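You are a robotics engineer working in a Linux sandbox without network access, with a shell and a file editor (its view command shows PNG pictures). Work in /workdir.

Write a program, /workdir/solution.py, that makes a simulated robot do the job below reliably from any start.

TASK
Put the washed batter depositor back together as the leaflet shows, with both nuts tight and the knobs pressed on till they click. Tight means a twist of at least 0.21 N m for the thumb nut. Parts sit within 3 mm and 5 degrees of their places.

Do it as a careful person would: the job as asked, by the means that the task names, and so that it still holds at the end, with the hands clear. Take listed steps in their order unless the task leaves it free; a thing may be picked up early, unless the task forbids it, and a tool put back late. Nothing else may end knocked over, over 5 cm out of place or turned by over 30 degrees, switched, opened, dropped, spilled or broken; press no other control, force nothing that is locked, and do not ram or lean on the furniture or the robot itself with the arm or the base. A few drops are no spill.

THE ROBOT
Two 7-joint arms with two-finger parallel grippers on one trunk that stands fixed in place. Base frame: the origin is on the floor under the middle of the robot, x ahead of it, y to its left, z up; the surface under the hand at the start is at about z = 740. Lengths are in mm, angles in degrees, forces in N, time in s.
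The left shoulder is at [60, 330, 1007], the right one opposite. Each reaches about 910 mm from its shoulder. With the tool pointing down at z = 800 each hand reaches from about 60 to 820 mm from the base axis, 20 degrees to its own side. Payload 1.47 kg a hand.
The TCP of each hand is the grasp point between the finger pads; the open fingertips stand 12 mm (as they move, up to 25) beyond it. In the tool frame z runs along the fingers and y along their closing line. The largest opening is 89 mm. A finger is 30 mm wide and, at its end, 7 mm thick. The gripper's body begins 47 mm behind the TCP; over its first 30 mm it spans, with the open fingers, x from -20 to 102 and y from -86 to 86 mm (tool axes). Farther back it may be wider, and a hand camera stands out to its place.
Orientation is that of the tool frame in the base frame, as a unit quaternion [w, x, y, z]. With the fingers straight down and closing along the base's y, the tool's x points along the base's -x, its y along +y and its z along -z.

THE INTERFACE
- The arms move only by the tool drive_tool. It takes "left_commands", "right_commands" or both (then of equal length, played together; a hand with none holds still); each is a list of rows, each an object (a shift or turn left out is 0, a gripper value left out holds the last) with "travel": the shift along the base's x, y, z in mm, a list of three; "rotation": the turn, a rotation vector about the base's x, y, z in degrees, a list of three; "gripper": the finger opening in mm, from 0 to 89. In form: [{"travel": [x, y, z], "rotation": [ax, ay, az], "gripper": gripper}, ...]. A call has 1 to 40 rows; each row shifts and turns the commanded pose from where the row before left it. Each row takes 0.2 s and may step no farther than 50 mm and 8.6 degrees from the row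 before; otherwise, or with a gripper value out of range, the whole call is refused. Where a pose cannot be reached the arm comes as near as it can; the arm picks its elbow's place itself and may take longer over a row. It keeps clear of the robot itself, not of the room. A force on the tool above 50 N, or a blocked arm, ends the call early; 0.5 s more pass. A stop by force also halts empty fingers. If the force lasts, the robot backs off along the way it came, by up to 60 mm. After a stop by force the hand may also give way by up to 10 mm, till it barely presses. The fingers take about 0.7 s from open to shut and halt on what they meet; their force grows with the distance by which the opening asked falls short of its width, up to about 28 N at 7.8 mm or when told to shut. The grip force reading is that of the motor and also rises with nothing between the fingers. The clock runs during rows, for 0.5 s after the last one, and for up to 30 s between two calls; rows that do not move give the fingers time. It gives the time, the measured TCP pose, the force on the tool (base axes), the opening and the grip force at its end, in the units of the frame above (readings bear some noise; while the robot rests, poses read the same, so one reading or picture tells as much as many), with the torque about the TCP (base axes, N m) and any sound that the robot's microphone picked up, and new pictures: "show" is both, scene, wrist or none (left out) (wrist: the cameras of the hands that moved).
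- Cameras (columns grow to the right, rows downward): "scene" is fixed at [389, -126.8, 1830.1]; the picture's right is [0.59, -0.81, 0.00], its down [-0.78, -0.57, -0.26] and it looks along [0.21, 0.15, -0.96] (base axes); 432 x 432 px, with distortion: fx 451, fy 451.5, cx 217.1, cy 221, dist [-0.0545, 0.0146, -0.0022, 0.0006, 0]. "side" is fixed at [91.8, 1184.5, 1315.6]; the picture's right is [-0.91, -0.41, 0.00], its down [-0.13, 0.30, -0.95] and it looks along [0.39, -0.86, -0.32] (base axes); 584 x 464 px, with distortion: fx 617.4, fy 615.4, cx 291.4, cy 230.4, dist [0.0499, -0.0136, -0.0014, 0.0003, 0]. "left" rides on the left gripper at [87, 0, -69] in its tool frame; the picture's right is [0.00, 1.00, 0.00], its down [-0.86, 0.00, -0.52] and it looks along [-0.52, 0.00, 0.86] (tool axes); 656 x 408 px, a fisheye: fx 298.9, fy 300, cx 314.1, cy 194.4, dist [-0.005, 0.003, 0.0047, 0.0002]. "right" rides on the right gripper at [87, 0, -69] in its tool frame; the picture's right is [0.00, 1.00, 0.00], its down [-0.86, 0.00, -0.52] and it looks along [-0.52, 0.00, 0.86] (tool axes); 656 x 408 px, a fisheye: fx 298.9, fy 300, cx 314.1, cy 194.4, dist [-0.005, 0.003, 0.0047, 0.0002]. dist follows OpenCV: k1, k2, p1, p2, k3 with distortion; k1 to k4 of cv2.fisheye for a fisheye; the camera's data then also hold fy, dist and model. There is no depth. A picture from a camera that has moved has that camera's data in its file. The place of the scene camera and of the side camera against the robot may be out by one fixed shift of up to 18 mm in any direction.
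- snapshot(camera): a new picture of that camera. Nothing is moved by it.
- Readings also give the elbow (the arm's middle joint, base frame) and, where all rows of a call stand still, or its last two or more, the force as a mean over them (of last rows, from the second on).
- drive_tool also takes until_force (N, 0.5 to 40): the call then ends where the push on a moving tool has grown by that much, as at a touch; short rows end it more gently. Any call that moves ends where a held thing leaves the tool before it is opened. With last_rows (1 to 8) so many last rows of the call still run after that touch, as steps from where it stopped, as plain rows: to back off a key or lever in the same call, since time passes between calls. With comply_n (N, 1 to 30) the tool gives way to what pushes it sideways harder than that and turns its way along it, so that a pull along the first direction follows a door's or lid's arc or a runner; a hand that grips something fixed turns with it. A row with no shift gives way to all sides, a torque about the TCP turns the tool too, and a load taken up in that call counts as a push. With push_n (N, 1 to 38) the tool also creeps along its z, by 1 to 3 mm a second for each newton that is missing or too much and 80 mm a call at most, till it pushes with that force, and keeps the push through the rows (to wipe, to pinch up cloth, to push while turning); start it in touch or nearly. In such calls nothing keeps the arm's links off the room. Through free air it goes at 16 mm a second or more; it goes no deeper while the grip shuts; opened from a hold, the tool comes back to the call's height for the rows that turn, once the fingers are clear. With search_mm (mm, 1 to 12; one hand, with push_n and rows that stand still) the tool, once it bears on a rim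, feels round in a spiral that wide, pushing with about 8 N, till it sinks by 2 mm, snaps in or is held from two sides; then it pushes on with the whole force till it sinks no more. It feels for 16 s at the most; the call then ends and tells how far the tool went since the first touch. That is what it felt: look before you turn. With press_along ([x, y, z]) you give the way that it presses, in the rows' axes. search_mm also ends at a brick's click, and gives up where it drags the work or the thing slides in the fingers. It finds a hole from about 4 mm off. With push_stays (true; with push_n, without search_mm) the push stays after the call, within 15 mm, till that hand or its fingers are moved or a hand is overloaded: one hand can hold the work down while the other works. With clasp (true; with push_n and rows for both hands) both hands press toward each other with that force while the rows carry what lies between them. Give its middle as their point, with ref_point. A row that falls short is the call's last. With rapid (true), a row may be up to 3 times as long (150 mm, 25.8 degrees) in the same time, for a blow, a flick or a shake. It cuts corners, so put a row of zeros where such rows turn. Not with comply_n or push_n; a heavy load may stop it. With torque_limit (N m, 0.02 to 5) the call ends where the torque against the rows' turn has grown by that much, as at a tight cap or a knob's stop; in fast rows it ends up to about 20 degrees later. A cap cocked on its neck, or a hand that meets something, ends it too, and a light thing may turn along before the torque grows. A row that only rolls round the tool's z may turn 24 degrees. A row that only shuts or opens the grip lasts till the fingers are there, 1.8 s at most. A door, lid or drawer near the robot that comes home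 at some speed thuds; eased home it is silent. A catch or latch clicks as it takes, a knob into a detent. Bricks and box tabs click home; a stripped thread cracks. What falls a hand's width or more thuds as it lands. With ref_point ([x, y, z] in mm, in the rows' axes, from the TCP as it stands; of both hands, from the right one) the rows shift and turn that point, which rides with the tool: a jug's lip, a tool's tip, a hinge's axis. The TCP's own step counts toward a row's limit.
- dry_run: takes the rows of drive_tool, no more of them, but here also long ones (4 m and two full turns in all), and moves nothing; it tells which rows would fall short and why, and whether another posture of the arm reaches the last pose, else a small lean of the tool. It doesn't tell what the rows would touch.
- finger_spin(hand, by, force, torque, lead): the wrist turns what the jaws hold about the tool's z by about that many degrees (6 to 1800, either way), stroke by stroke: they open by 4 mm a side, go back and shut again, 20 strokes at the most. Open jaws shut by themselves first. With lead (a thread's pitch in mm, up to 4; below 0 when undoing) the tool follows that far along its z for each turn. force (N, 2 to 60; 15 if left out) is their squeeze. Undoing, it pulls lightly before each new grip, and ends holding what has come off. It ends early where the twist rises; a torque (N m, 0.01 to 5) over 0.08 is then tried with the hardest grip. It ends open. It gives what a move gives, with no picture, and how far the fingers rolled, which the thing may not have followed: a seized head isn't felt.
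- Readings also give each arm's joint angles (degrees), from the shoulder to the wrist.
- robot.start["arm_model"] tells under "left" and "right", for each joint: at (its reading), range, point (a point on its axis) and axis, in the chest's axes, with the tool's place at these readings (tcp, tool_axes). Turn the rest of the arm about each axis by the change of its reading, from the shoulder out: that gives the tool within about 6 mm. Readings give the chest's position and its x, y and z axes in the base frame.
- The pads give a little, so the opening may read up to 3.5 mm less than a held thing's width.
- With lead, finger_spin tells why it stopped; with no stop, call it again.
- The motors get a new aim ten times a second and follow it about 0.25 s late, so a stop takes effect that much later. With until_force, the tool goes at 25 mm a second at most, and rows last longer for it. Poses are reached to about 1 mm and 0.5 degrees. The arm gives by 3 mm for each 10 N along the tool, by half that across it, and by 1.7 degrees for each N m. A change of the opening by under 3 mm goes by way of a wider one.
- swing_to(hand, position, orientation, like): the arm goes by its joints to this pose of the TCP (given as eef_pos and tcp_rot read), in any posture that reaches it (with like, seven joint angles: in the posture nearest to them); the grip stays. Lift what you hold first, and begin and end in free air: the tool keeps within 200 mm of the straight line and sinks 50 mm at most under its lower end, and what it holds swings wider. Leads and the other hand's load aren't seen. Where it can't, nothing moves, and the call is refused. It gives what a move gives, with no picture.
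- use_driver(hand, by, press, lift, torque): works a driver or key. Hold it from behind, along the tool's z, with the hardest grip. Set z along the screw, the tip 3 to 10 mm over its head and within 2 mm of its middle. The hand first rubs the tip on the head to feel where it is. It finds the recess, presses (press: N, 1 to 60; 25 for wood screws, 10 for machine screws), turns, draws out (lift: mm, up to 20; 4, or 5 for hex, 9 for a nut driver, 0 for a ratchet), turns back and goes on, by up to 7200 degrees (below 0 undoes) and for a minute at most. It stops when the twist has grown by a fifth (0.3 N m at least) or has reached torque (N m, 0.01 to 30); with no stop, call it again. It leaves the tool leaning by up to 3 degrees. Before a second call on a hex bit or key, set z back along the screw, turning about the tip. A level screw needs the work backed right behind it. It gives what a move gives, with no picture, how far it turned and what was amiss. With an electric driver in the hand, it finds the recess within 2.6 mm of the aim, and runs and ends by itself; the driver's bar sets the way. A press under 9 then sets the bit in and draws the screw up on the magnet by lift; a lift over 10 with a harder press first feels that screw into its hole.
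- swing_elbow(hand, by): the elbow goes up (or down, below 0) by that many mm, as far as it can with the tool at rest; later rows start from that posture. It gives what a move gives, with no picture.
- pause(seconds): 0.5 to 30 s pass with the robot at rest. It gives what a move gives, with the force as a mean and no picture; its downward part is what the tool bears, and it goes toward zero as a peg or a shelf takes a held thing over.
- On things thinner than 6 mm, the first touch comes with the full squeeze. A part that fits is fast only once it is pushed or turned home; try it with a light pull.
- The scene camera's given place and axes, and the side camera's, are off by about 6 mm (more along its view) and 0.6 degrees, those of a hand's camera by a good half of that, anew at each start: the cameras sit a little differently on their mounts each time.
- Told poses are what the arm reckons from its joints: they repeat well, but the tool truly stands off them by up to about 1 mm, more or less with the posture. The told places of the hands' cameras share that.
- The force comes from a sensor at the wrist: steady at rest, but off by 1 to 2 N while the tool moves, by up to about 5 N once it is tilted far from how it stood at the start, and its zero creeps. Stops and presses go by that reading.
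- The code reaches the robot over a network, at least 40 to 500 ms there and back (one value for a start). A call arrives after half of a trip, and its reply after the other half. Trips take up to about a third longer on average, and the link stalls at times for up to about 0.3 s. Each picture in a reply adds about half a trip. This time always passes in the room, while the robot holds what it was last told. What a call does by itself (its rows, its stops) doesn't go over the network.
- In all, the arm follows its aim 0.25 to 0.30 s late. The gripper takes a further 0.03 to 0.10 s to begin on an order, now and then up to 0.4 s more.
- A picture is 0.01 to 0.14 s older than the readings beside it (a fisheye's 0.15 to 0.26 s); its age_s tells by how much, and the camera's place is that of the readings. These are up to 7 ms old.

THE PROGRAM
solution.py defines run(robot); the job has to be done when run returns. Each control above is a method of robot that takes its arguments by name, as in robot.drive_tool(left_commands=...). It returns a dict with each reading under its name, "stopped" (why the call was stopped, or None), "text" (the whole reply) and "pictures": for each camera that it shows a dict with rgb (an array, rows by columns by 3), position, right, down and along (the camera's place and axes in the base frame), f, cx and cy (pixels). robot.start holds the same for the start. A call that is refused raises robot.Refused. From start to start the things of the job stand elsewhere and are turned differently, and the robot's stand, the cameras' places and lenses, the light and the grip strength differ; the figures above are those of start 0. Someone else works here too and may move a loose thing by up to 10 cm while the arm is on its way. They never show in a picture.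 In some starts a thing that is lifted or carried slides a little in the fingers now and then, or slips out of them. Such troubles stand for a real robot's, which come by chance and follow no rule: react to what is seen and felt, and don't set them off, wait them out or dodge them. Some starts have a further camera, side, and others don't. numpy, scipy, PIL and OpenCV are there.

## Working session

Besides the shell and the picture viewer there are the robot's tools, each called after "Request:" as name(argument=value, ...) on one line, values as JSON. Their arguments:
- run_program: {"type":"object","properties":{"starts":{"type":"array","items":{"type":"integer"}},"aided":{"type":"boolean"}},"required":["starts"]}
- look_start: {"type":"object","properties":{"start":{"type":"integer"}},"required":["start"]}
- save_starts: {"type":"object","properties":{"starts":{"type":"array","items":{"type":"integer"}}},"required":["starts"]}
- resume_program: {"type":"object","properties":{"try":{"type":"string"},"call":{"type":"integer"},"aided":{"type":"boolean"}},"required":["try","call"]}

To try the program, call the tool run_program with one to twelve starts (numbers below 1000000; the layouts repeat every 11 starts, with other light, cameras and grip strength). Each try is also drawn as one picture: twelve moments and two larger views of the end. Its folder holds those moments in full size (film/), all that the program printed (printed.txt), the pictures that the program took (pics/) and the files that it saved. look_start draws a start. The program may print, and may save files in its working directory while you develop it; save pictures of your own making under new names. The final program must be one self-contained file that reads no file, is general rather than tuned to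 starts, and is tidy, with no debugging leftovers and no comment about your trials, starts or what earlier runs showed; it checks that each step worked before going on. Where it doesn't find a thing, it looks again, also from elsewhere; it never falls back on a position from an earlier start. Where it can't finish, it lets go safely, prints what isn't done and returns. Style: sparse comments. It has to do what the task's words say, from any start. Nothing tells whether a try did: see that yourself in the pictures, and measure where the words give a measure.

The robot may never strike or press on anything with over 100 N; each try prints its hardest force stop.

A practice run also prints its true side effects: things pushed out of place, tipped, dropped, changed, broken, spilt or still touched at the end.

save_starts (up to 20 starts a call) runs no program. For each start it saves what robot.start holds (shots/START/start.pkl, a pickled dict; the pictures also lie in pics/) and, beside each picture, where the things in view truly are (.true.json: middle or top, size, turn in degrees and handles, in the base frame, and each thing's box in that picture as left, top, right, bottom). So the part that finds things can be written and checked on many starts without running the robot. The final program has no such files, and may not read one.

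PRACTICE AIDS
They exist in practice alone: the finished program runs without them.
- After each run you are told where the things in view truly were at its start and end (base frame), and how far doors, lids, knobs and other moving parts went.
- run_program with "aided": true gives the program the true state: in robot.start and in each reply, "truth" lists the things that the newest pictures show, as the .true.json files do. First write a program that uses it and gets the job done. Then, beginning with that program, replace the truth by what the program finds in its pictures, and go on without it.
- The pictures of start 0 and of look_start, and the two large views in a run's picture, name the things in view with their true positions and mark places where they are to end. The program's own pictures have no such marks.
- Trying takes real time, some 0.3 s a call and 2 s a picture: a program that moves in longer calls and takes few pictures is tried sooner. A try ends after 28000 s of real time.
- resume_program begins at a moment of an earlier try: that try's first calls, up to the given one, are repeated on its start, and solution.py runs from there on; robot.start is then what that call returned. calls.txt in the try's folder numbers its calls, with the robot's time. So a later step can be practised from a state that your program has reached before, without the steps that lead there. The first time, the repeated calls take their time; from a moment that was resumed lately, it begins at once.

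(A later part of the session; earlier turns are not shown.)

```bash
cd /workdir && cat src/d_room.py
```

```text
# ---------------------------------------------------------------- the room

CORNER, CELL, CELLS = np.array([120.0, -860.0]), 2.0, (520, 860)


def disc(diameter):
    return cv2.getStructuringElement(cv2.MORPH_ELLIPSE, (2 * int(diameter / 2) + 1,) * 2)


def cell_of(points):
    ij = np.rint((np.asarray(points)[..., :2] - CORNER) / CELL).astype(int)
    return np.clip(ij[..., 0], 0, CELLS[0] - 1), np.clip(ij[..., 1], 0, CELLS[1] - 1)


def footprint(points):
    return cv2.convexHull(np.int32(np.column_stack(cell_of(points)[::-1])))


def under(points, grow):
    """The cells under these points and round them."""
    mask = cv2.fillConvexPoly(np.zeros(CELLS, np.uint8), footprint(points), 1)
    return cv2.dilate(mask, disc(2 * grow / CELL)) > 0


def zone_round(point, reach):
    return point[0] - reach, point[0] + reach, point[1] - reach, point[1] + reach


def postures(kind, step):
    """The leans and bearings in which a part may lie, upright first."""
    return [(lean, bearing) for lean in (0,) + SPECS[kind].leans
            for bearing in range(0, 360, step if lean % 180 else 360)]


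class Part:
    def __init__(self, kind, T, score=0.0, slot=None):
        self.kind, self.shape, self.spec = kind, SHAPES[kind], SPECS[kind]
        self.T, self.score, self.slot = T, score, slot
        self.misses, self.relays, self.tried = 0, 0, ()

    @property
    def at(self):
        return apply(self.T, self.shape.middle)

    @property
    def points(self):
        return apply(self.T, self.shape.all_points)

    @property
    def fallen(self):
        return self.kind not in FLAT and lean_of(self.T) > 40

    @property
    def form(self):
        """The shape by which its pose is measured."""
        return ALL_ROUND.get(self.kind, self.shape) if self.fallen else self.shape.face

    def locate(self, T, views, moves, reaches, stiff):
        """Its pose and match. From some sides the glass of a lying barrel hardly shows, and its collar has to do."""
        forms = (self.form, self.shape) if self.kind == 'barrel' and self.fallen else (self.form,)
        return max((fit(form, T, views, moves, reaches, stiff) for form in forms), key=lambda f: f[1])

    @property
    def moves(self):
        """The ways in which its pose on the table is open."""
        if self.kind in FLAT:
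            return SLIDE_AND_TURN
        if not 40 < lean_of(self.T) < 155:
            return SLIDE
        return np.vstack([SLIDE_AND_TURN, np.r_[0, 0, 0, unit(np.cross(UP, self.T[:3, 2]))]])

    def examine(self, views):
        """The best pose and its match, of all the ways in which a part that looks much alike in them may lie."""
        fits, ray = [], self.at - views[0].eye
        for lean, bearing in postures(self.kind, 30):
            rest = self.shape.resting(self.points[:, 2].min(), lean, bearing)
            at = self.at + ray * (apply(rest, self.shape.middle) - self.at)[2] / ray[2]
            moves = SLIDE_AND_TURN if lean % 180 else SLIDE
            T, match = fit(ALL_ROUND[self.kind], pose(at * [1, 1, 0]) @ rest, views, moves, stiff=0.05)
            fits.append((T, match - 0.1 * (lean > 0) * views[0].pixel(at)))
        return max(fits, key=lambda f: f[1])

    def gone(self, view):
        """Whether the view plainly shows the mat where the part should be."""
        size = view.pixel(self.at)
        if size > 0.06 * self.shape.radius + 0.8 or not view.shows(self.at[None])[0]:
            return False
        points, normals = self.shape.outline(self.T, view.eye, 40)
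        probes = points - (2.0 if self.kind == 'barrel' else 3.0) * normals
        return view.has('mat', probes).mean() > 0.62 and view.has(self.shape.colour, probes).mean() < 0.2

    def succeed(self, others):
        """Takes over what was learnt under earlier entries for the same thing."""
        for other in filter(self.clashes, others):
            self.misses, self.relays = max(self.misses, other.misses), max(self.relays, other.relays)
            self.tried = max(self.tried, other.tried, key=len)

    def distance(self, other):
        return np.linalg.norm((self.at - other.at)[:2])

    def clashes(self, other):
        room = 0.72 * (min(self.shape.radius, 40) + min(other.shape.radius, 40))
        return self.shape.colour == other.shape.colour and self.distance(other) < room

    def like(self, other):
        return self.kind == other.kind and (self.kind in FASTENERS or self.T[:3, 2] @ other.T[:3, 2] > 0.7)


class Room:
    """What stands on the table. Space is free where the mat has been seen through it."""
    LEVELS = np.array([3.0, 18.0, 33.0, 48.0])

    def __init__(self, frame):
        xs, ys = (CORNER[i] + 0.5 * CELL + np.arange(0, CELLS[i], 2) * CELL for i in (0, 1))
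        self.voxels = np.stack(np.meshgrid(xs, ys, TABLE + self.LEVELS, indexing='ij'), -1).astype(np.float32)
        self.mat, self.seen = np.zeros((2,) + self.voxels.shape[:3], np.int16)
        self.frame, self.parts, self.toppled = frame, [], {'nozzle'}
        self.rails = np.zeros(CELLS, bool)

    def carve(self, view):
        uv = view.project(self.voxels)
        shown = sample(view.clear, uv) > 0
        self.seen += shown
        self.mat += shown & (sample(view.maps['mat'], uv) > 150)

    def vacate(self, part):
        if part.kind not in FLAT and part.points[:, 2].min() < TABLE + 4:
            self.mat[(under(part.points, 3) & ~self.beyond)[::2, ::2]] += 2

    def pin_fixtures(self):
        """Keeps what stands on the mat for good from being worn away by its reflections in later views."""
        free = self.beyond | self.rails | under(apply(self.frame, FRAME_TOPS[0]), 50)
        for part in self.loose():
            free |= under(part.points, 12)
        core = cv2.morphologyEx(np.uint8(self.fixture & ~free), cv2.MORPH_OPEN, disc(16))
        core = cv2.erode(core, disc(3))[::2, ::2, None] & (self.seen > 3) & (self.LEVELS < 40)
        self.mat[core > 0] = -10000

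    def chart(self):
        """Works out the heights of the fixtures and of what lies beyond the mat."""
        solid = np.uint8((self.mat < 2) & ((self.mat < 1) | (self.seen > 3))).repeat(2, 0).repeat(2, 1)
        foot = cv2.morphologyEx(solid[..., 0], cv2.MORPH_OPEN, disc(20))
        labels = cv2.connectedComponents(foot)[1]
        self.beyond = (labels > 0) & np.isin(labels, np.r_[labels[0], labels[-1], labels[:, 0], labels[:, -1]])
        self.fixture = foot > 0
        inside = np.nonzero((~self.beyond[70:330]).mean(0) > 0.5)[0]
        self.sides = CORNER[1] + CELL * inside[[0, -1]]
        beyond = np.uint8(self.beyond)
        near = cv2.dilate(beyond, np.ones((71, 71), np.uint8)) > 0
        low = np.float32((solid * (self.LEVELS + 12)).max(2) * (~near | (solid[..., 0] > 0)))
        for part in self.loose():
            if part.kind not in FLAT and part.score > 1.25 and part.points[:, 2].min() < TABLE + 4:
                low[under(part.points, 3)] = 0
        low[self.rails] = np.minimum(low[self.rails], REST_TOP)
        low[under(apply(self.frame, FRAME_TOPS[0]), 12)] = 0
        low = cv2.morphologyEx(cv2.morphologyEx(low, cv2.MORPH_CLOSE, disc(3)), cv2.MORPH_OPEN, disc(5))
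        broad = cv2.dilate(cv2.morphologyEx(beyond, cv2.MORPH_OPEN, np.ones((91, 91), np.uint8)), disc(25)) > 0
        leaning = np.minimum(12 + 2.1 * CELL * cv2.distanceTransform(beyond, cv2.DIST_L2, 5), 280)
        self.ground = np.where(self.beyond, np.where(broad, leaning, 240), low)
        self.ground[:, :inside[0]] = self.ground[:, inside[-1]:] = 330
        self.ground[:70] = 0

    def tops(self, parts):
        tops = np.full(CELLS, TABLE, np.float32)
        solids = [apply(self.frame, solid) for solid in FRAME_EDGES.solids]
        solids += [apply(p.T, solid) for p in parts for solid in p.shape.bulk]
        for points in sorted(solids, key=lambda points: points[:, 2].max()):
            cv2.fillConvexPoly(tops, footprint(points), points[:, 2].max())
        return tops

    def heights(self, without=None, parts=None):
        """The height of the top of things over each cell, leaving out one part and what it lies on."""
        ground, tops = np.float32(self.ground + TABLE), self.tops([p for p in parts or self.parts if p is not without])
        if without and without.slot is None:
            near, foot = under(without.points, 45) & ~self.beyond, without.points[:, 2].min()
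            if without.kind in FLAT:
                ground[near & (self.rails | ~self.fixture)] = TABLE
            else:
                ground[under(without.points, 8) & ~self.fixture] = TABLE
            if foot > TABLE + 5:
                tops[near & (tops < foot + 3) & (tops > foot - 5)] = foot - 5
                if self.ground[cell_of(without.at)]:
                    ground[near] = np.minimum(ground[near], foot - 5)
        return np.maximum(ground, tops)

    def suited(self, view, kind):
        """For a white part, the view without the pale things that it would not stand out against."""
        if SHAPES[kind].colour != 'white':
            return view
        if view.plain is None:
            tops = np.where(self.beyond, 1, (self.ground - 10) * self.fixture) + TABLE
            tops = np.maximum(tops, self.tops([p for p in self.parts if p.kind in FLAT or p.slot is not None]))
            rays, pale = view.rays(), False
            rays = rays / np.maximum(-rays[..., 2:], 0.05)
            for z in np.arange(TABLE + 0.5, min(tops.max(), view.eye[2]), 6):
                pale = pale | (tops[cell_of(view.eye + rays * (view.eye[2] - z))] > z)
            view.plain = copy(view)
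            view.plain.clear = view.clear * cv2.resize(cv2.erode(np.uint8(~pale), disc(3)), view.clear.shape[::-1])
        return view.plain

    def hidden(self, point, eye):
        """Whether the depositor stands between the eye and a point."""
        top = max([SHELF] + [p.spec.seat + p.shape.height for p in self.parts if p.slot is not None])
        line = apply(np.linalg.inv(self.frame), np.linspace(point, eye, 80))
        within = (abs(line[:, 0]) < 31) & (abs(line[:, 1]) < 139) & (line[:, 2] < top + 3)
        return within.any() and not (within[0] and line[0, 2] > SHELF)

    def loose(self, kind=None):
        return [p for p in self.parts if p.slot is None and kind in (None, p.kind)]

    def open_slots(self, kind):
        return [s for s in SPECS[kind].slots if not any(p.kind == kind and p.slot == s for p in self.parts)]

    def missing(self, kind):
        return len(self.open_slots(kind)) > sum(p.misses < 2 for p in self.loose(kind))

    def spot(self, view, kind, level, zone, aloft=False):
        """The round parts of a kind that the view shows on the mat, or aloft on something at this level."""
        shape, rests = SHAPES[kind], postures(kind, 15)[:None if kind in self.toppled else 1]

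        def possible(at):
            barred = self.fixture if shape.colour == 'white' else self.beyond
            return aloft or not (barred[cell_of(at)] or self.hidden(at, view.eye))

        view = view if aloft else self.suited(view, kind)
        hits = [(score, T) for lean, bearing in rests
                for score, T in search(view, shape, shape.resting(level, lean, bearing), zone, 0.42 if lean else 0.5)
                if possible(apply(T, shape.middle))]
        tried = []
        for score, T in sorted(hits, key=lambda hit: -hit[0]):
            part = Part(kind, T)
            if sum(part.clashes(p) and part.like(p) for p in tried) < 3:
                part.T, match = fit(shape, T, [view], part.moves, stiff=0.1 if part.fallen else 0.02)
                if kind == 'barrel' and part.fallen:
                    part.T, glass = fit(part.form, part.T, [view], SLIDE_AND_TURN, (2, 1), 0.1)
                    body = apply(part.T, block((-7, 0, 7), (-7, 0, 7), (10, 18, 26)))
                    match = 0.5 * match + 0.8 * glass + 0.3 * (view.shows(body) - view.has('mat', body)).mean()
                part.score = score + match - 0.1 * view.pixel(part.at) - 0.12 * part.fallen
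                tried.append(part)
        return [part for part in tried if part.score > 1.1]

    def weigh(self, part, views):
        """Refines a find with the nearest views that show it, and rates it by how well they all agree."""
        views = [v for v in views if v.shows(part.points[::9]).mean() > 0.8 and not self.hidden(part.at, v.eye)]
        views = [self.suited(view, part.kind) for view in sorted(views, key=lambda view: view.pixel(part.at))[:4]]
        if views and part.kind in FASTENERS and part.kind in self.toppled:
            part.T, match = part.examine(views[:2])
            part.score = 0.5 * part.score + match + 0.2
        elif len(views) > 1:
            part.T, match = fit(part.form if part.fallen else part.shape, part.T, views, part.moves, (5, 2.5, 1), 0.1)
            part.score = 0.5 * part.score + match

    def merge(self, found, views):
        """Takes in what was found, and drops what the views show not to be there."""
        for part in self.loose():
            if any(view.pixel(part.at) < 1.2 and view.shows(part.at[None])[0] for view in views):
                part.score = min(part.score, 1.3)
        fresh, kept = [], []
        for part in sorted(found, key=lambda p: -p.score):
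            if sum(part.clashes(p) and part.like(p) for p in fresh) < 3:
                self.weigh(part, views)
                fresh.append(part)
        for part in sorted(self.loose() + fresh, key=lambda p: -p.score):
            rival = next((p for p in kept if p.clashes(part)), None)
            if rival:
                rival.succeed([part])
            elif not any(part.gone(view) for view in views):
                if part.score > 1.25 or sum(p.kind == part.kind for p in kept) < len(self.open_slots(part.kind)):
                    kept.append(part)
        self.parts = [p for p in self.parts if p.slot is not None] + kept

    def notice(self, views, zone=ZONE):
        """Brings the list of loose round parts up to date from views that show the same state."""
        level, kinds = self.frame[2, 3], [k for k in SPECS if k not in FLAT and self.open_slots(k)]
        self.merge([p for view in views for kind in kinds for p in self.spot(view, kind, level, zone)], views)
        kinds = [k for k in kinds if self.missing(k) and k not in self.toppled]
        if kinds:
            self.toppled.update(kinds)
            self.merge([p for view in views for kind in kinds for p in self.spot(view, kind, level, zone)], views)
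        self.chart()

    def in_slot(self, kind, seat, views):
        """The pose of the part that the views show at a seat or not far above it, or None."""
        shape, moves, found = IN_PLACE.get(kind, SHAPES[kind].face), np.eye(6)[:3] * [[0.3], [0.3], [1]], []
        for height in np.arange(0, min(SPECS[kind].entry, 30) + 5, 4):
            T, match = fit(shape, raised(seat, height), views, moves, (3, 1.5, 0.7), stiff=1.0)
            colour = max(view.has(SHAPES[kind].colour, apply(T, BARE[kind])).mean() for view in views)
            found.append((match + 0.3 * colour - 0.004 * height, match, colour, T))
        _, match, colour, T = max(found, key=lambda f: f[0])
        log('  in slot', kind, (T - seat)[:3, 3], match, colour)
        return T if match > 0.45 and colour > 0.42 and np.linalg.norm((T - seat)[:2, 3]) < 3 else None

    def cocked(self, seat, view):
        """The pose of a barrel that leans in its cup, or None."""
        tilts = [spin(UP * bearing) @ spin([0, lean, 0]) for lean in (14, 28) for bearing in range(0, 360, 30)]
        guesses = [seat @ pose(UP * 19 * np.hypot(*R[:2, 2]), R) for R in tilts]
        fits = [fit(ALL_ROUND['barrel'], T, [view], FREE, (4, 2, 1), 0.3) for T in guesses]
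        fits = [(T, match) for T, match in fits if match > 0.6 and lean_of(T) > 8 and np.hypot(*(T - seat)[:2, 3]) < 10
                and view.has('white', apply(T, BARE['barrel'])).mean() > 0.75]
        return max(fits, key=lambda f: f[1], default=(None, 0))[0]

    def notice_seated(self, kind, view):
        """Seeks parts that have fallen into their places, or nearly so."""
        for slot in self.open_slots(kind):
            seat = self.frame @ pose((0, slot, SPECS[kind].seat))
            T = self.in_slot(kind, seat, [view])
            home = T is not None and abs((T - seat)[2, 3]) < 2.5 and kind not in FASTENERS
            if T is None and kind == 'barrel':
                T = self.cocked(seat, view)
            if T is not None:
                part = Part(kind, seat, slot=slot) if home else Part(kind, T, 2.0)
                part.succeed(self.loose(kind))
                self.parts = [p for p in self.parts if p.kind != kind or not p.clashes(part)] + [part]

    def notice_aloft(self, kind, view):
        """Seeks round parts that have fallen onto the depositor or onto something else."""
        fitted, found = [p for p in self.parts if p.slot is not None], []
        tops = self.tops(fitted + [p for p in self.loose() if p.kind in FLAT])
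        tops = np.maximum(tops, TABLE + self.ground * self.fixture * ~self.beyond)
        near = under(circle(240, 0, *view.eye[:2]), 0) & (tops > TABLE + 10)
        for level in np.unique(np.rint(tops[near] / 3) * 3):
            top = cv2.morphologyEx(np.uint8(near & (abs(tops - level) < 2)), cv2.MORPH_OPEN, disc(5))
            if top.any():
                spread, cells = cv2.dilate(top, disc(8)), np.argwhere(top) * CELL + CORNER
                zone = np.column_stack([cells.min(0) - 20, cells.max(0) + 20]).ravel()
                found += [part for part in self.spot(view, kind, np.median(tops[top > 0]), zone, True)
                          if spread[cell_of(part.at)] and part.score > 1.38
                          and not any(part.clashes(p) and part.like(p) for p in fitted)]
        self.merge(found, [view])

    def notice_astray(self, kind, views):
        """Seeks parts that have fallen and are not to be seen on the mat."""
        self.toppled.add(kind)
        if kind in FLAT:
            self.notice_flat(kind, views)
            if any(np.hypot(*(p.T - self.frame)[:2, 3]) < 6 and abs(p.T[:3, 1] @ self.frame[:3, 1]) > 0.997
                   for p in self.loose(kind)):
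                self.notice_seated(kind, views[-1])
        else:
            self.notice_seated(kind, views[-1])
            if self.missing(kind):
                self.notice_aloft(kind, views[-1])

    def notice_flat(self, kind, views):
        """Seeks the plate or the bar: on its rest, or if it has fallen at any height and askew."""
        shape, found, astray = SHAPES[kind], [], kind in self.toppled
        barred = self.beyond | (under(apply(self.frame, FRAME_TOPS[1]), 0) & (not astray))
        moves, reaches = (np.eye(6), (8, 6, 4, 2, 1)) if astray else (SLIDE_AND_TURN, (4, 2, 1))
        for view in views[-1:] if astray else views:
            for level in np.arange(0, shape.height + SPECS[kind].seat + 30, REST_TOP) if astray else [REST_TOP]:
                for T in search_flat(view, kind, self.frame[2, 3] + level, lambda points: barred[cell_of(points)]):
                    T, match = fit(shape.face, T, [view], moves, (6, 3, 1.5, 1), 0.1 if astray else 0.02)
                    inside = apply(T, BARE[kind])
                    inside = inside[view.shows(inside)]
                    if len(inside) > 8 and view.has('mat', inside).mean() < 0.2 and not barred[cell_of(T[:3, 3])]:
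                        shade = sample(view.image, view.project(inside))[:, 0]
                        if ((shade < 0.62) == (kind == 'bar')).mean() > 0.8:
                            found.append(Part(kind, T, match - shade.std() / shade.mean()))
        found = sorted(found, key=lambda p: -p.score)[:8]
        for part in found:
            near = sorted(views, key=lambda view: view.pixel(part.at) - view.shows(part.points).mean())[:3]
            part.T, match = fit(shape.face, part.T, near, moves, reaches)
            part.score = (part.score + match) / 2
        log('flat', [(round(p.score, 2), p.at, turn_of(p.T[:3, :3]).round(1)) for p in sorted(found, key=lambda p: -p.score)[:4]])
        best = max(found, key=lambda p: p.score, default=None)
        if best and best.score > (0.6 if astray else 0.5):
            best.score += 1
            best.succeed(self.loose(kind))
            best.relays = max(best.relays, int(astray))
            self.parts = [p for p in self.parts if p.kind != kind or not p.clashes(best) and p.misses] + [best]
            if not astray:
                self.rails |= under(best.points, 20)
            self.chart()
```

```bash
cd /workdir && cat src/e_plan.py src/f_job.py
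```

```text
# ---------------------------------------------------------------- planning

# tool: its pose in the part's frame; lean: that of the part when it is set down; price: of setting it down;
# askew: whether the pads meet the part anyhow
Grip = namedtuple('Grip', 'width tool lean price askew', defaults=(False,))
Plan = namedtuple('Plan', 'cost arm part grip pick opening place slot avoid', defaults=(None, None, None))
BEARINGS = np.array([pose(turn=spin(UP * a)) for a in np.arange(-180.0, 180.0, 7.5)])
HALF_TURN, BOTH_WAYS = BEARINGS[0], BEARINGS[[0, 24]]
LIFT = 95.0


def hand_points(opening, step=3.5):
    fingers, body = gripper_boxes(opening)
    return (np.vstack([skin(box, step if i % 4 < 2 else 2 * step) for i, box in enumerate(fingers)]),
            np.vstack([skin(box, 3.2 * step) for box in body]))


def sunk(heights, tools, points):
    """For each tool pose, how deep the points lie under the tops of things."""
    world = points @ tools[:, :3, :3].transpose(0, 2, 1) + tools[:, None, :3, 3]
    return (heights[cell_of(world)] - world[..., 2]).max(1)


def grown(heights, by):
    return cv2.dilate(heights, disc(2 * by / CELL))


def strain(arm, tools, rise):
    """Rates tool poses, and the same poses higher up, for the arm's reach and the room for its elbow."""
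    cost, psi = np.zeros(len(tools)), np.degrees(np.arctan2(tools[:, 0, 1], -tools[:, 1, 1]))
    for T, reach in ((tools, REACH), (raised(tools, rise), REACH + LEAN_GAIN)):
        far, bearing, wrist, elbow = arm.reaches(T)
        roll = abs(wrap(psi - bearing))
        bend = np.degrees(np.arccos((unit(wrist - elbow) * T[:, :3, 2]).sum(1)))
        cost += np.maximum(far - 615, 0) / 25 + np.maximum(far - 636, 0) / 4 + np.maximum(345 - far, 0) / 35
        cost += np.maximum(roll - 110, 0) / 50 + np.maximum(30 - bend, 0) / 20
        cost[(far > reach) | (far < 290) | (roll > 152)] = np.inf
        cost[np.maximum(arm.sign * elbow[:, 1], arm.sign * wrist[:, 1]) > arm.elbow_limit + 25] = np.inf
        for point in (T[:, :3, 3], wrist):
            cost[np.linalg.norm((point - arm.other.rest[:3, 3])[:, :2], axis=1) < 240] = np.inf
    return cost


class Space:
    """Rates tool poses for how crowded the hand would be and how hard the arm would find them."""

    def __init__(self, heights, margin=0.0):
        heights = heights + np.float32(margin * (heights > TABLE + 1))
        self.maps = [grown(heights, by) for by in (0, 2, 4, 8, 14)]
        self.wide = cv2.dilate(heights, np.ones((51, 51), np.uint8))

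    def rate(self, arm, tools, opening, rise):
        cost = strain(arm, tools, rise)
        _, _, wrist, elbow = arm.reaches(tools)
        for point in (wrist, 0.7 * wrist + 0.3 * elbow):
            cost[self.wide[cell_of(point)] > point[:, 2] - 65] = np.inf
        fingers, body = hand_points(opening) if np.isfinite(cost).any() else (None, None)
        for points, lower, prices in ((fingers, 0, (100, 6, 2, 0.6, 0.2)), (body, 5, (100, 100, 20, 3, 0.6))):
            close = np.nonzero(cost < 100)[0]
            for heights, price in list(zip(self.maps, prices))[::-1]:
                close = close[sunk(heights, tools[close], points) > -lower] if len(close) else close
                cost[close] += price
        return cost

    def blind(self, tools, target):
        """Whether something stands between the camera and the target as the hand comes down."""
        eyes = (raised(tools, 30) @ CAMERA_MOUNT)[:, :3, 3]
        line = target + (eyes[:, None] - target) * np.linspace(0.15, 0.9, 16)[:, None]
        return (self.maps[2][cell_of(line)] > line[..., 2]).any(1)


def grips(part, level):
    """The grips worth trying on a part as it lies, each with its tool poses and a price for the tool's tilt."""
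    kind, spec, lean = part.kind, part.spec, lean_of(part.T)
    if not part.fallen:
        at = apply(part.T, UP * spec.grip)
        T = part.T if kind in FLAT or lean > 8 else pose(at - UP * spec.grip)
        stances = T @ (BOTH_WAYS if kind in FLAT else BEARINGS)
        astray = kind in FLAT and part.relays + part.misses > 0
        price = 30 if kind in FLAT else 16 if kind == 'nozzle' else 7
        room = min(spec.grip - spec.floor, 4 if astray else max(at[2] - level, 4))
        for tilt in range(-12, 43, 6):
            tool = hold(kind, spec.width, spec.grip, tilt, [(tilt, room)])
            for along in () if tool is None else np.arange(-3, 4) * part.shape.radius / 4.7 if astray else [0]:
                shifted, awkward = pose((0, along, 0)) @ tool, abs(tilt) / 15 + (tilt < 0) + (along / 30) ** 2
                yield Grip(spec.width, shifted, 0, price), stances @ shifted, awkward
        return
    width, height = FALLEN_GRIPS[kind]
    at, axis = apply(part.T, UP * height), part.T[:3, 2]
    if lean > 155:
        lies = [(180, pose(at + UP * height, spin([0, 180, 0])) @ BEARINGS)]
        targets = [(90, 20), (104, 23)]
    else:
        T = pose(part.T[:3, 3], spin(UP * np.degrees(np.arctan2(axis[1], axis[0]))) @ spin([0, lean, 0]))
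        lies = [(lean, T[None]), (-lean, (T @ HALF_TURN)[None])]
        targets = [(0, 16 if kind == 'nozzle' else 7), (lean, 26)] + [(9, 10), (17, 14)] * (kind != 'nozzle')
    body = hand_points(width, 8)[1]
    for before, stances in lies:
        for tilt in range(-30, 61, 6):
            for after, price in [(sign * a, price) for a, price in targets for sign in ((1, -1) if a else (1,))]:
                own, rest, then = tilt + before, part.shape.resting(0, after), wrap(tilt + before - after)
                room = apply(rest, UP * height)[2] - spec.floor * (kind == 'nozzle' and not after)
                limits = [(tilt, at[2] - level), (then, room)]
                tool = hold(kind, width, height, own, limits) if -50 < then < 81 else None
                if tool is not None and apply(rest @ tool, body)[:, 2].min() > 7:
                    awkward = sum(max(t - 40, 0) / 12 + max(-t, 0) / 14 for t in (tilt, then))
                    yield Grip(width, tool, after, price), stances @ tool, awkward


def catches(part, level):
    """Grips from any side that merely get hold of a lying part, to bring it out of a tight spot."""
    lean, axis = lean_of(part.T), part.T[:3, 2]
    bearing = np.degrees(np.arctan2(axis[1], axis[0]))
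    T = pose(part.T[:3, 3], spin(UP * bearing) @ spin([0, lean, 0]))
    surface = apply(T, np.vstack([np.linspace(s[:40], s[-40:], 12).reshape(-1, 3) for s in part.shape.bulk]))
    swept = np.vstack([surface - UP * by for by in (0, 10, 20, 30)])
    for height, depth in CATCHES[part.kind]:
        at = apply(T, UP * height)
        for turn in range(0, 360, 15) if depth > 0 else (90, 270):
            for tilt in range(-32, 57, 8):
                R, side = tool_axes(bearing + turn, tilt), -np.sign(tilt) * 7 * (depth > 0)
                tip = at + R @ [-side, 0, depth]
                tip[2] = max(tip[2], level + 1.5 + 15.3 * abs(R[2, 0]))
                local = (swept - tip) @ R
                across = local[(abs(local[:, 0]) < 17) & (local[:, 2] < 0.5), 1]
                if len(across) and np.ptp(across) < 78:
                    width, askew = np.ptp(across), abs(np.sin(np.radians(2 * turn)))
                    middle = (across.min() + across.max()) / 2
                    tool = pose(tip + R @ [0, middle, -fingertip(min(width, part.spec.width))], R)
                    yield Grip(width, np.linalg.inv(T) @ tool, lean, 22, True), tool[None], 6 * askew + abs(tilt) / 20


def edge_catches(part, level):
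    """Grips on a flat part that leans on one of its long edges. The hand leans less, to keep off the mat."""
    roll, side = np.degrees(np.arcsin(abs(part.T[2, 0]))), np.sign(part.T[2, 0])
    edge, less = pose((-side * part.spec.width / 2, 0, 0)), min(roll, 14)
    T = part.T @ edge @ pose(turn=spin([0, side * less, 0])) @ np.linalg.inv(edge)
    above = (part.T @ edge)[2, 3] - level
    flatter = copy(part)
    flatter.T = raised(T, 11 * np.sin(np.radians(roll - less)) - above * (above < 5))
    for grip, tools, awkward in grips(flatter, level):
        yield grip._replace(askew=True), tools, awkward + 3


def seat_of(arm, kind, slot):
    return arm.frame @ pose((0, slot, SPECS[kind].seat))


def placing(space, arm, kind, grip, T, fitting):
    """The cheapest tool pose that sets a part down as in the pose T, however turned."""
    spec, at = SPECS[kind], apply(T, SHAPES[kind].middle) * [1, 1, 0]
    tools = (T @ BOTH_WAYS if kind in FLAT else pose(at) @ BEARINGS @ pose(-at) @ T) @ grip.tool
    low = raised(tools, spec.entry if fitting and kind == 'ring' else 0.5)
    cost = space.rate(arm, low, grip.width + 7, spec.entry + 4 if fitting else 30)
    if fitting and kind == 'nut':
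        cost += abs(wrap(np.degrees(np.arctan2(tools[:, 0, 1], -tools[:, 1, 1])) - arm.reaches(tools)[1] - 100)) / 10
    return cost.min(), tools[cost.argmin()]


def picks(space, arms, part, ways):
    """Plans, as yet without a place, for those of the grips that the hands have room for."""
    foot = part.points[:, 2].min()
    for arm in arms:
        for grip, tools, awkward in ways(part, foot if part.fallen and foot > TABLE + 5 else arm.frame[2, 3]):
            extra = 0.3 * np.linalg.norm(tools[:, :3, :3] - arm.tool[:3, :3], axis=(1, 2))
            extra += 3 * space.blind(tools, part.at)
            for T in part.tried:
                extra += 6 * (np.linalg.norm(tools - T, axis=1) @ [30, 30, 30, 1] < 25)
            best = (np.inf,)
            for gap, price in ((11, 0.0), (6, 0.8)):
                if best[0] > 2:
                    cost = space.rate(arm, tools, grip.width + gap, LIFT) + extra + price
                    best = min(best, (cost.min(), grip.width + gap, cost.argmin()))
            if best[0] < 60:
                yield Plan(best[0] + awkward + 0.5 * arm.parked, arm, part, grip, tools[best[2]], best[1])


def plans(heights, arms, part, slots, anyhow=False):
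    """Ways to bring a part to one of the slots, or else to a free spot that is yet to be chosen."""
    taking, setting, out = Space(heights, 4), Space(heights), []
    upright = next(grip for grip, _, awkward in grips(Part(part.kind, pose(UP * TABLE)), TABLE) if not awkward)
    later = min([placing(setting, arm, part.kind, upright, seat_of(arm, part.kind, slot), True)[0]
                 for arm in arms for slot in slots] + [20 * len(slots)])
    options = [] if anyhow else list(picks(taking, arms, part, grips))
    if part.fallen and (part.misses > 1 or min([plan.cost + plan.grip.price for plan in options], default=99) > 30):
        options += picks(setting, arms, part, catches)
    if part.kind in FLAT and abs(part.T[2, 0]) > 0.1:
        options += picks(setting, arms, part, edge_catches)
    for plan in options:
        arm, grip, cost = plan.arm, plan.grip, plan.cost + 4 * part.misses + 5 * max(0, 1.3 - part.score)
        direct = not grip.lean and not grip.askew and (part.kind == 'nozzle' or not part.fallen)
        if direct and np.degrees(np.arccos(-grip.tool[2, 2])) < part.spec.tilt + 1:
            for slot in slots:
                price, place = placing(setting, arm, part.kind, grip, seat_of(arm, part.kind, slot), True)
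                out.append(plan._replace(cost=cost + price, place=place, slot=slot))
        out.append(plan._replace(cost=cost + grip.price + later + 4 * part.relays))
    return [plan for plan in out if plan.cost < 90 + 4 * (part.misses + part.relays)]


def leftover(options, chosen, slots):
    """What it would cost to bring the other parts to the slots that the chosen plan leaves."""
    parts, slots = list({plan.part for plan in options} - {chosen.part}), [s for s in slots if s != chosen.slot]
    costs = np.full((len(parts), len(slots)), 30.0)
    for plan in options:
        for i, slot in enumerate(slots):
            if plan.part in parts and plan.slot in (slot, None):
                costs[parts.index(plan.part), i] = min(costs[parts.index(plan.part), i], plan.cost)
    return costs[linear_sum_assignment(costs)].sum()


def detour(arm, heights, start, goal, points):
    """The corners of a way that keeps a load low and over bare mat as far as may be."""
    coarse = cv2.dilate(heights, np.ones((5, 5), np.uint8))[::5, ::5] - TABLE
    spread = np.vstack([points @ T[:3, :3].T for T in (start, goal)])
    radius, above = np.hypot(*spread[:, :2].T), spread[:, 2] - spread[:, 2].min()
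    floor = np.max([cv2.dilate(coarse, disc((r + 40) / 5)) - above[radius >= r].min()
                    for r in np.arange(0, radius.max(), 22)], 0)
    price = 1 + floor / 25 + 3 * (cv2.dilate(coarse, disc(9)) > 1)
    ends = np.array([start[:2, 3], goal[:2, 3]])
    spots = block(np.arange(420, 830, 30), np.arange(-600, 661, 30), [0])[:, :2]
    far = np.linalg.norm(spots - arm.shoulder[:2], axis=1)
    usable = (far > 380) & (far < np.linalg.norm(ends - arm.shoulder[:2], axis=1).max())
    usable &= np.linalg.norm(spots - arm.other.rest[:2, 3], axis=1) > 260
    usable &= np.linalg.norm(spots[:, None] - ends, axis=2).sum(1) < np.linalg.norm(ends[1] - ends[0]) + 300
    spots = np.vstack([ends, spots[usable]])
    legs = spots - spots[:, None]
    i, j = cell_of(spots[:, None, None] + legs[:, :, None] * np.linspace(0.02, 0.98, 25)[:, None])
    lengths = np.linalg.norm(legs, axis=2)
    cost = price[i // 5, j // 5].mean(2) * lengths + 40 * (lengths > 0)
    first, second = np.unravel_index((cost[0][:, None] + cost + cost[1]).argmin(), cost.shape)
    return spots[list(dict.fromkeys([0, first, second, 1]))]


def route(arm, heights, start, goal, points, low=False):
    """Rows from over the start to over the goal that keep the points, given in the tool frame, above everything.

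    They run straight and level; or low, so that a load that slips does not fall far."""
    wide, close = grown(heights, 22), grown(heights, 6)
    corners = detour(arm, heights, start, goal, points) if low else np.array([start[:2, 3], goal[:2, 3]])
    line, gone = arm.sweep([start, goal], 10), np.r_[0, np.cumsum(np.linalg.norm(np.diff(corners, axis=0), axis=1))]
    turns = [start] + [line[int(len(line) * part / (gone[-1] + 1))] for part in gone[1:-1]] + [goal]
    keys = [pose((*corner, TABLE), T[:3, :3]) for corner, T in zip(corners, turns)]
    flat = keys[:1] + arm.sweep(keys, 20)
    apart = abs(np.arange(len(flat))[:, None] - np.arange(len(flat)))
    need = np.zeros(len(flat))
    need[[0, -1]] = (start[2, 3] - TABLE, goal[2, 3] - TABLE) if low else min(start[2, 3], goal[2, 3]) - TABLE
    while need.max() < 480:
        need = (need - 18 * low * np.maximum(apart - 1, 0)).max(1)
        poses = np.array([arm.drawn_in(raised(T, by)) for T, by in zip(flat, need)])
        lack = sunk(wide, poses, points) + 18
        if lack.max() < 0:
            legs = np.array(arm.sweep([start, poses[0]], 20) + arm.sweep([poses[-1], goal], 20))
            if sunk(close, legs, points).max() <= max(sunk(close, np.array([start, goal]), points).max(), -5) + 2:
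                return list(poses) if low else [poses[0]] + arm.sweep([poses[0], poses[-1]])
            lack[[0, -1]] = 20
        need += np.clip(lack + 3, 0, 45)
    return None


# ---------------------------------------------------------------- getting about and looking round

# held: the part's pose in the tool frame; seen: that pose as the camera made it out; width: that of the grip
Load = namedtuple('Load', 'part grip held seen width')


class Robot:
    """The two arms and what they know of the room."""

    def __init__(self, robot):
        self.robot, self.last = robot, robot.start
        self.arms = (Arm(self, 'right'), Arm(self, 'left'))
        self.room, self.views, self.load, self.busy = None, [], None, None
        self.shaken, self.vain_searches = False, 0

    def outline(self, opening, part=None, held=None):
        points = hand_points(opening, 8)
        return np.vstack(points + (apply(held, part.shape.all_points),) if part else points)

    def surroundings(self, opening):
        """The heights of things, and the points of the hand and its load that have to stay above them."""
        part, held = (self.load.part, self.load.held) if self.load else (None, None)
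        return self.room.heights(part), self.outline(opening, part, held)

    def clearance(self, arm):
        """A test of whether tool poses keep the hand and its load off things."""
        if self.room is None:
            return lambda tools: False
        heights, points = self.surroundings(arm.width)
        heights = grown(heights, 10)
        return lambda tools: sunk(heights, tools, points).max() < -8

    def travel(self, arm, goal, opening=None):
        """Takes the tool to the goal over the top of things, with the other arm out of the way."""
        if self.busy not in (None, arm):
            self.park()
        self.busy, start, step = arm, arm.tool, 25 if self.load else 40
        if np.linalg.norm((goal - start)[:2, 3]) > 8 or np.linalg.norm((goal - start)[:3, :3]) > 0.1:
            heights, points = self.surroundings(max(arm.width, opening or 0))
            poses = route(arm, heights, start, goal, points, low=bool(self.load))
            if poses is None:
                raise Trouble('no clear way')
            arm.glide(poses[0], step)
            arm.follow(poses[1:])
            ahead = arm.sweep([arm.tool, goal, raised(goal, -60)])
            for _ in range(3):
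                if arm.discomfort(arm.reading('joint angles')) < 1.1 or not arm.repose(ahead):
                    break
        if opening and opening != arm.opening:
            arm.grip(opening)
        arm.glide(goal, step)

    def park(self):
        arm = self.busy
        self.travel(arm, arm.rest)
        if np.abs(arm.reading('joint angles') - REST_JOINTS).max() > 45:
            arm.swing_to(REST_JOINTS)
        self.busy = None

    def look(self, arm):
        view = arm.look()
        self.room.carve(view)
        return view

    def vantage(self, spot, arms=None):
        """An arm, and a pose of its tool, from which the camera looks down on a spot."""
        heights, points = grown(self.room.heights(), 26), self.outline(89)
        for back, tilt in [(back, 31) for back in range(40, 260, 20)] + [(0, 15), (-30, 0), (-70, 0)]:
            for arm in sorted(arms or self.arms, key=lambda arm: -arm.sign * spot[1]):
                at = spot - back * unit((spot - arm.shoulder) * [1, 1, 0])
                for height in (235, 290):
                    T = arm.facing(np.r_[at[:2], TABLE + height], tilt)
                    if strain(arm, T[None], 0)[0] < 0.6 and sunk(heights, T[None], points)[0] < -20:
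                        return arm, T
        return None, None

    def look_down(self, spot, arms=None):
        """A view of the spot from above, in a list that is empty if the hand can't get there."""
        arm, T = self.vantage(np.array([*spot[:2], TABLE]), arms)
        if arm is None:
            return []
        try:
            self.travel(arm, T, 89)
        except Trouble:
            return []
        return [self.look(arm)]

    def seek(self, kind, near):
        """Looks over the mat, outward from a point, till enough parts of the kind are known."""
        spots = block((400, 590, 790), np.arange(self.room.sides[0] + 110, self.room.sides[1] - 50, 190), [TABLE])
        views = []
        for spot in [near] + sorted(spots, key=lambda spot: np.linalg.norm((spot - near)[:2])):
            if not self.room.missing(kind):
                return
            view = self.look_down(spot)
            views = views[-2:] + view
            self.room.notice(view)
            if view and self.room.missing(kind):
                self.room.notice_astray(kind, views)
            log('  seek', kind, spot[:2], [(p.at, round(lean_of(p.T)), round(p.score, 2)) for p in self.room.loose(kind)])
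        self.vain_searches += 1
        for part in self.room.loose(kind):
            part.misses = 0

    def free_spots(self, near, heights):
        """Places on the mat with room round them, the roomiest and nearest to a point first."""
        room = cv2.distanceTransform(np.uint8(heights < TABLE + 1), cv2.DIST_L2, 5) * CELL
        spots = block(np.arange(380, 640, 10.0), np.arange(-420, 421, 10.0), [0.0])
        worth = np.minimum(room[cell_of(spots)], 110) - 0.15 * np.linalg.norm(spots[:, :2] - near, axis=1)
        best = []
        for spot in spots[np.argsort(-worth)]:
            if room[cell_of(spot)] > 40 and len(best) < 30 and all(np.linalg.norm(spot - other) > 35 for other in best):
                best.append(spot)
        return best

    def find_frame(self):
        found = [fit(FRAME_EDGES, T, self.views, SLIDE_AND_TURN, (12, 8, 5, 4))
                 for view in self.views for yaw in (0, -6, 6, -12, 12, -18, 18)
                 for _, T in search(view, FRAME, FRAME.resting(TABLE + 6.9, 0, yaw), (440, 860, -400, 400), 0.45)[:3]]
        T, match = max(found, key=lambda f: f[1], default=(None, 0))
        log('frame', [(round(m, 2), T[:2, 3]) for T, m in sorted(found, key=lambda f: -f[1])[:3]])
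        return T if match > 0.4 else None

    def rechart(self, frame):
        self.room = Room(frame)
        for view in self.views:
            self.room.carve(view)
        self.room.chart()
        for arm, edge in zip(self.arms, self.room.sides):
            arm.elbow_limit = max(arm.sign * edge - 146, 334)
            arm.rest[1, 3] = arm.sign * np.clip(arm.sign * edge - 200, 270, 330)

    def notice_glass(self, views):
        """The mat shows through the barrels, so they have to be known before the hand goes down."""
        self.room.merge([part for view in views for part in self.room.spot(view, 'barrel', TABLE, ZONE)], views)

    def feel_table(self, arm):
        """Touches the mat at a free spot. Gives its height, and views of the fingers over it."""
        def over(spot, height):
            return arm.facing(spot + UP * (TABLE + height))

        tried = []
        for _ in range(6):
            space = Space(self.room.heights())
            spots = (spot for spot in self.free_spots((560, self.room.frame[1, 3] + arm.sign * 120), space.maps[0])
                     if space.rate(arm, over(spot, 27)[None], 30, 170)[0] < 0.5 and tuple(spot) not in tried)
            spot = next(spots, None)
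            if spot is None:
                break
            tried.append(tuple(spot))
            self.travel(arm, over(spot, 190), 89)
            views = [self.look(arm)]
            self.notice_glass(views)
            if Space(self.room.heights()).rate(arm, over(spot, 27)[None], 30, 170)[0] > 0.5:
                continue
            if views[0].has('mat', circle(32, TABLE, *spot[:2])).mean() < 0.7:
                continue
            for opening in (60, 30):
                arm.grip(opening)
                views.append(self.look(arm))
            touched = not arm.shift(-UP * 142, 5, until_force=4) and arm.shift(-UP * 36, 1.2, until_force=3)
            level = arm.tool[2, 3] - fingertip(arm.width)
            log('level', level)
            arm.rise(TABLE + 160 - arm.tool[2, 3], 25)
            if touched and abs(level - TABLE) < 8:
                return level, views
        raise Trouble('the table was not found')

    def set_up(self, arm):
        """Finds how the arm's camera sits, and where the frame and the table are for this arm."""
        s, (x, y) = arm.sign, self.room.frame[:2, 3]
        own = s * np.clip(s * y, -30, 400)
        for higher in (0, 25, -15):
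            views = []
            for at, psi, tilt in (((x - 135, own + s * 50, 1000), -s * 150, 0),
                                  ((x - 110, own + s * 40, 985), -s * 100, 10),
                                  ((x - 45, own + s * 40, 980), -s * 45, 30), ((x - 25, own, 965), 0, 31),
                                  ((x - 60, own + s * 20, 950), s * 80, 0)):
                self.travel(arm, pose(at + UP * higher, tool_axes(psi, tilt)), 89)
                views.append(self.look(arm))
            self.room.chart()
            others = [self.views[self.arms.index(arm)]]
            for spot in ((x + 130, y + s * 110), (x + 50, y + s * 340)):
                others += self.look_down(spot, [arm])
                self.room.chart()
            self.notice_glass(views)
            start = self.room.frame.copy()
            start[2, 3], fingers = self.feel_table(arm)
            arm.fix, arm.frame, agree = calibrate(start, views, fingers)
            log('cal', arm.fix[:3, 3], arm.frame[:3, 3], turn_of(arm.frame[:3, :3])[2], agree)
            if agree > 0.75:
                for view in others:
                    view.mount(arm.fix)
                    view.mask_hand()
                self.views += views + others[1:] + fingers[:1]
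                return
        raise Trouble('the frame could not be measured')

    def survey(self):
        self.views = [View(self.last['pictures'][arm.side], arm.width) for arm in self.arms]
        frame = self.find_frame()
        for arm in self.arms:
            if frame is None:
                arm.glide(pose(arm.tool[:3, 3] + [110, 0, 0], tool_axes(180, -20)))
                self.views.append(arm.look())
                frame = self.find_frame()
        if frame is None:
            raise Trouble('the frame was not found')
        self.rechart(frame)
        self.busy = self.arms[1]
        for arm in self.arms:
            self.set_up(arm)
        self.rechart(self.arms[0].frame)
        self.room.notice(self.views)
        for kind in FLAT:
            self.room.notice_flat(kind, self.views)
        self.room.pin_fixtures()
```

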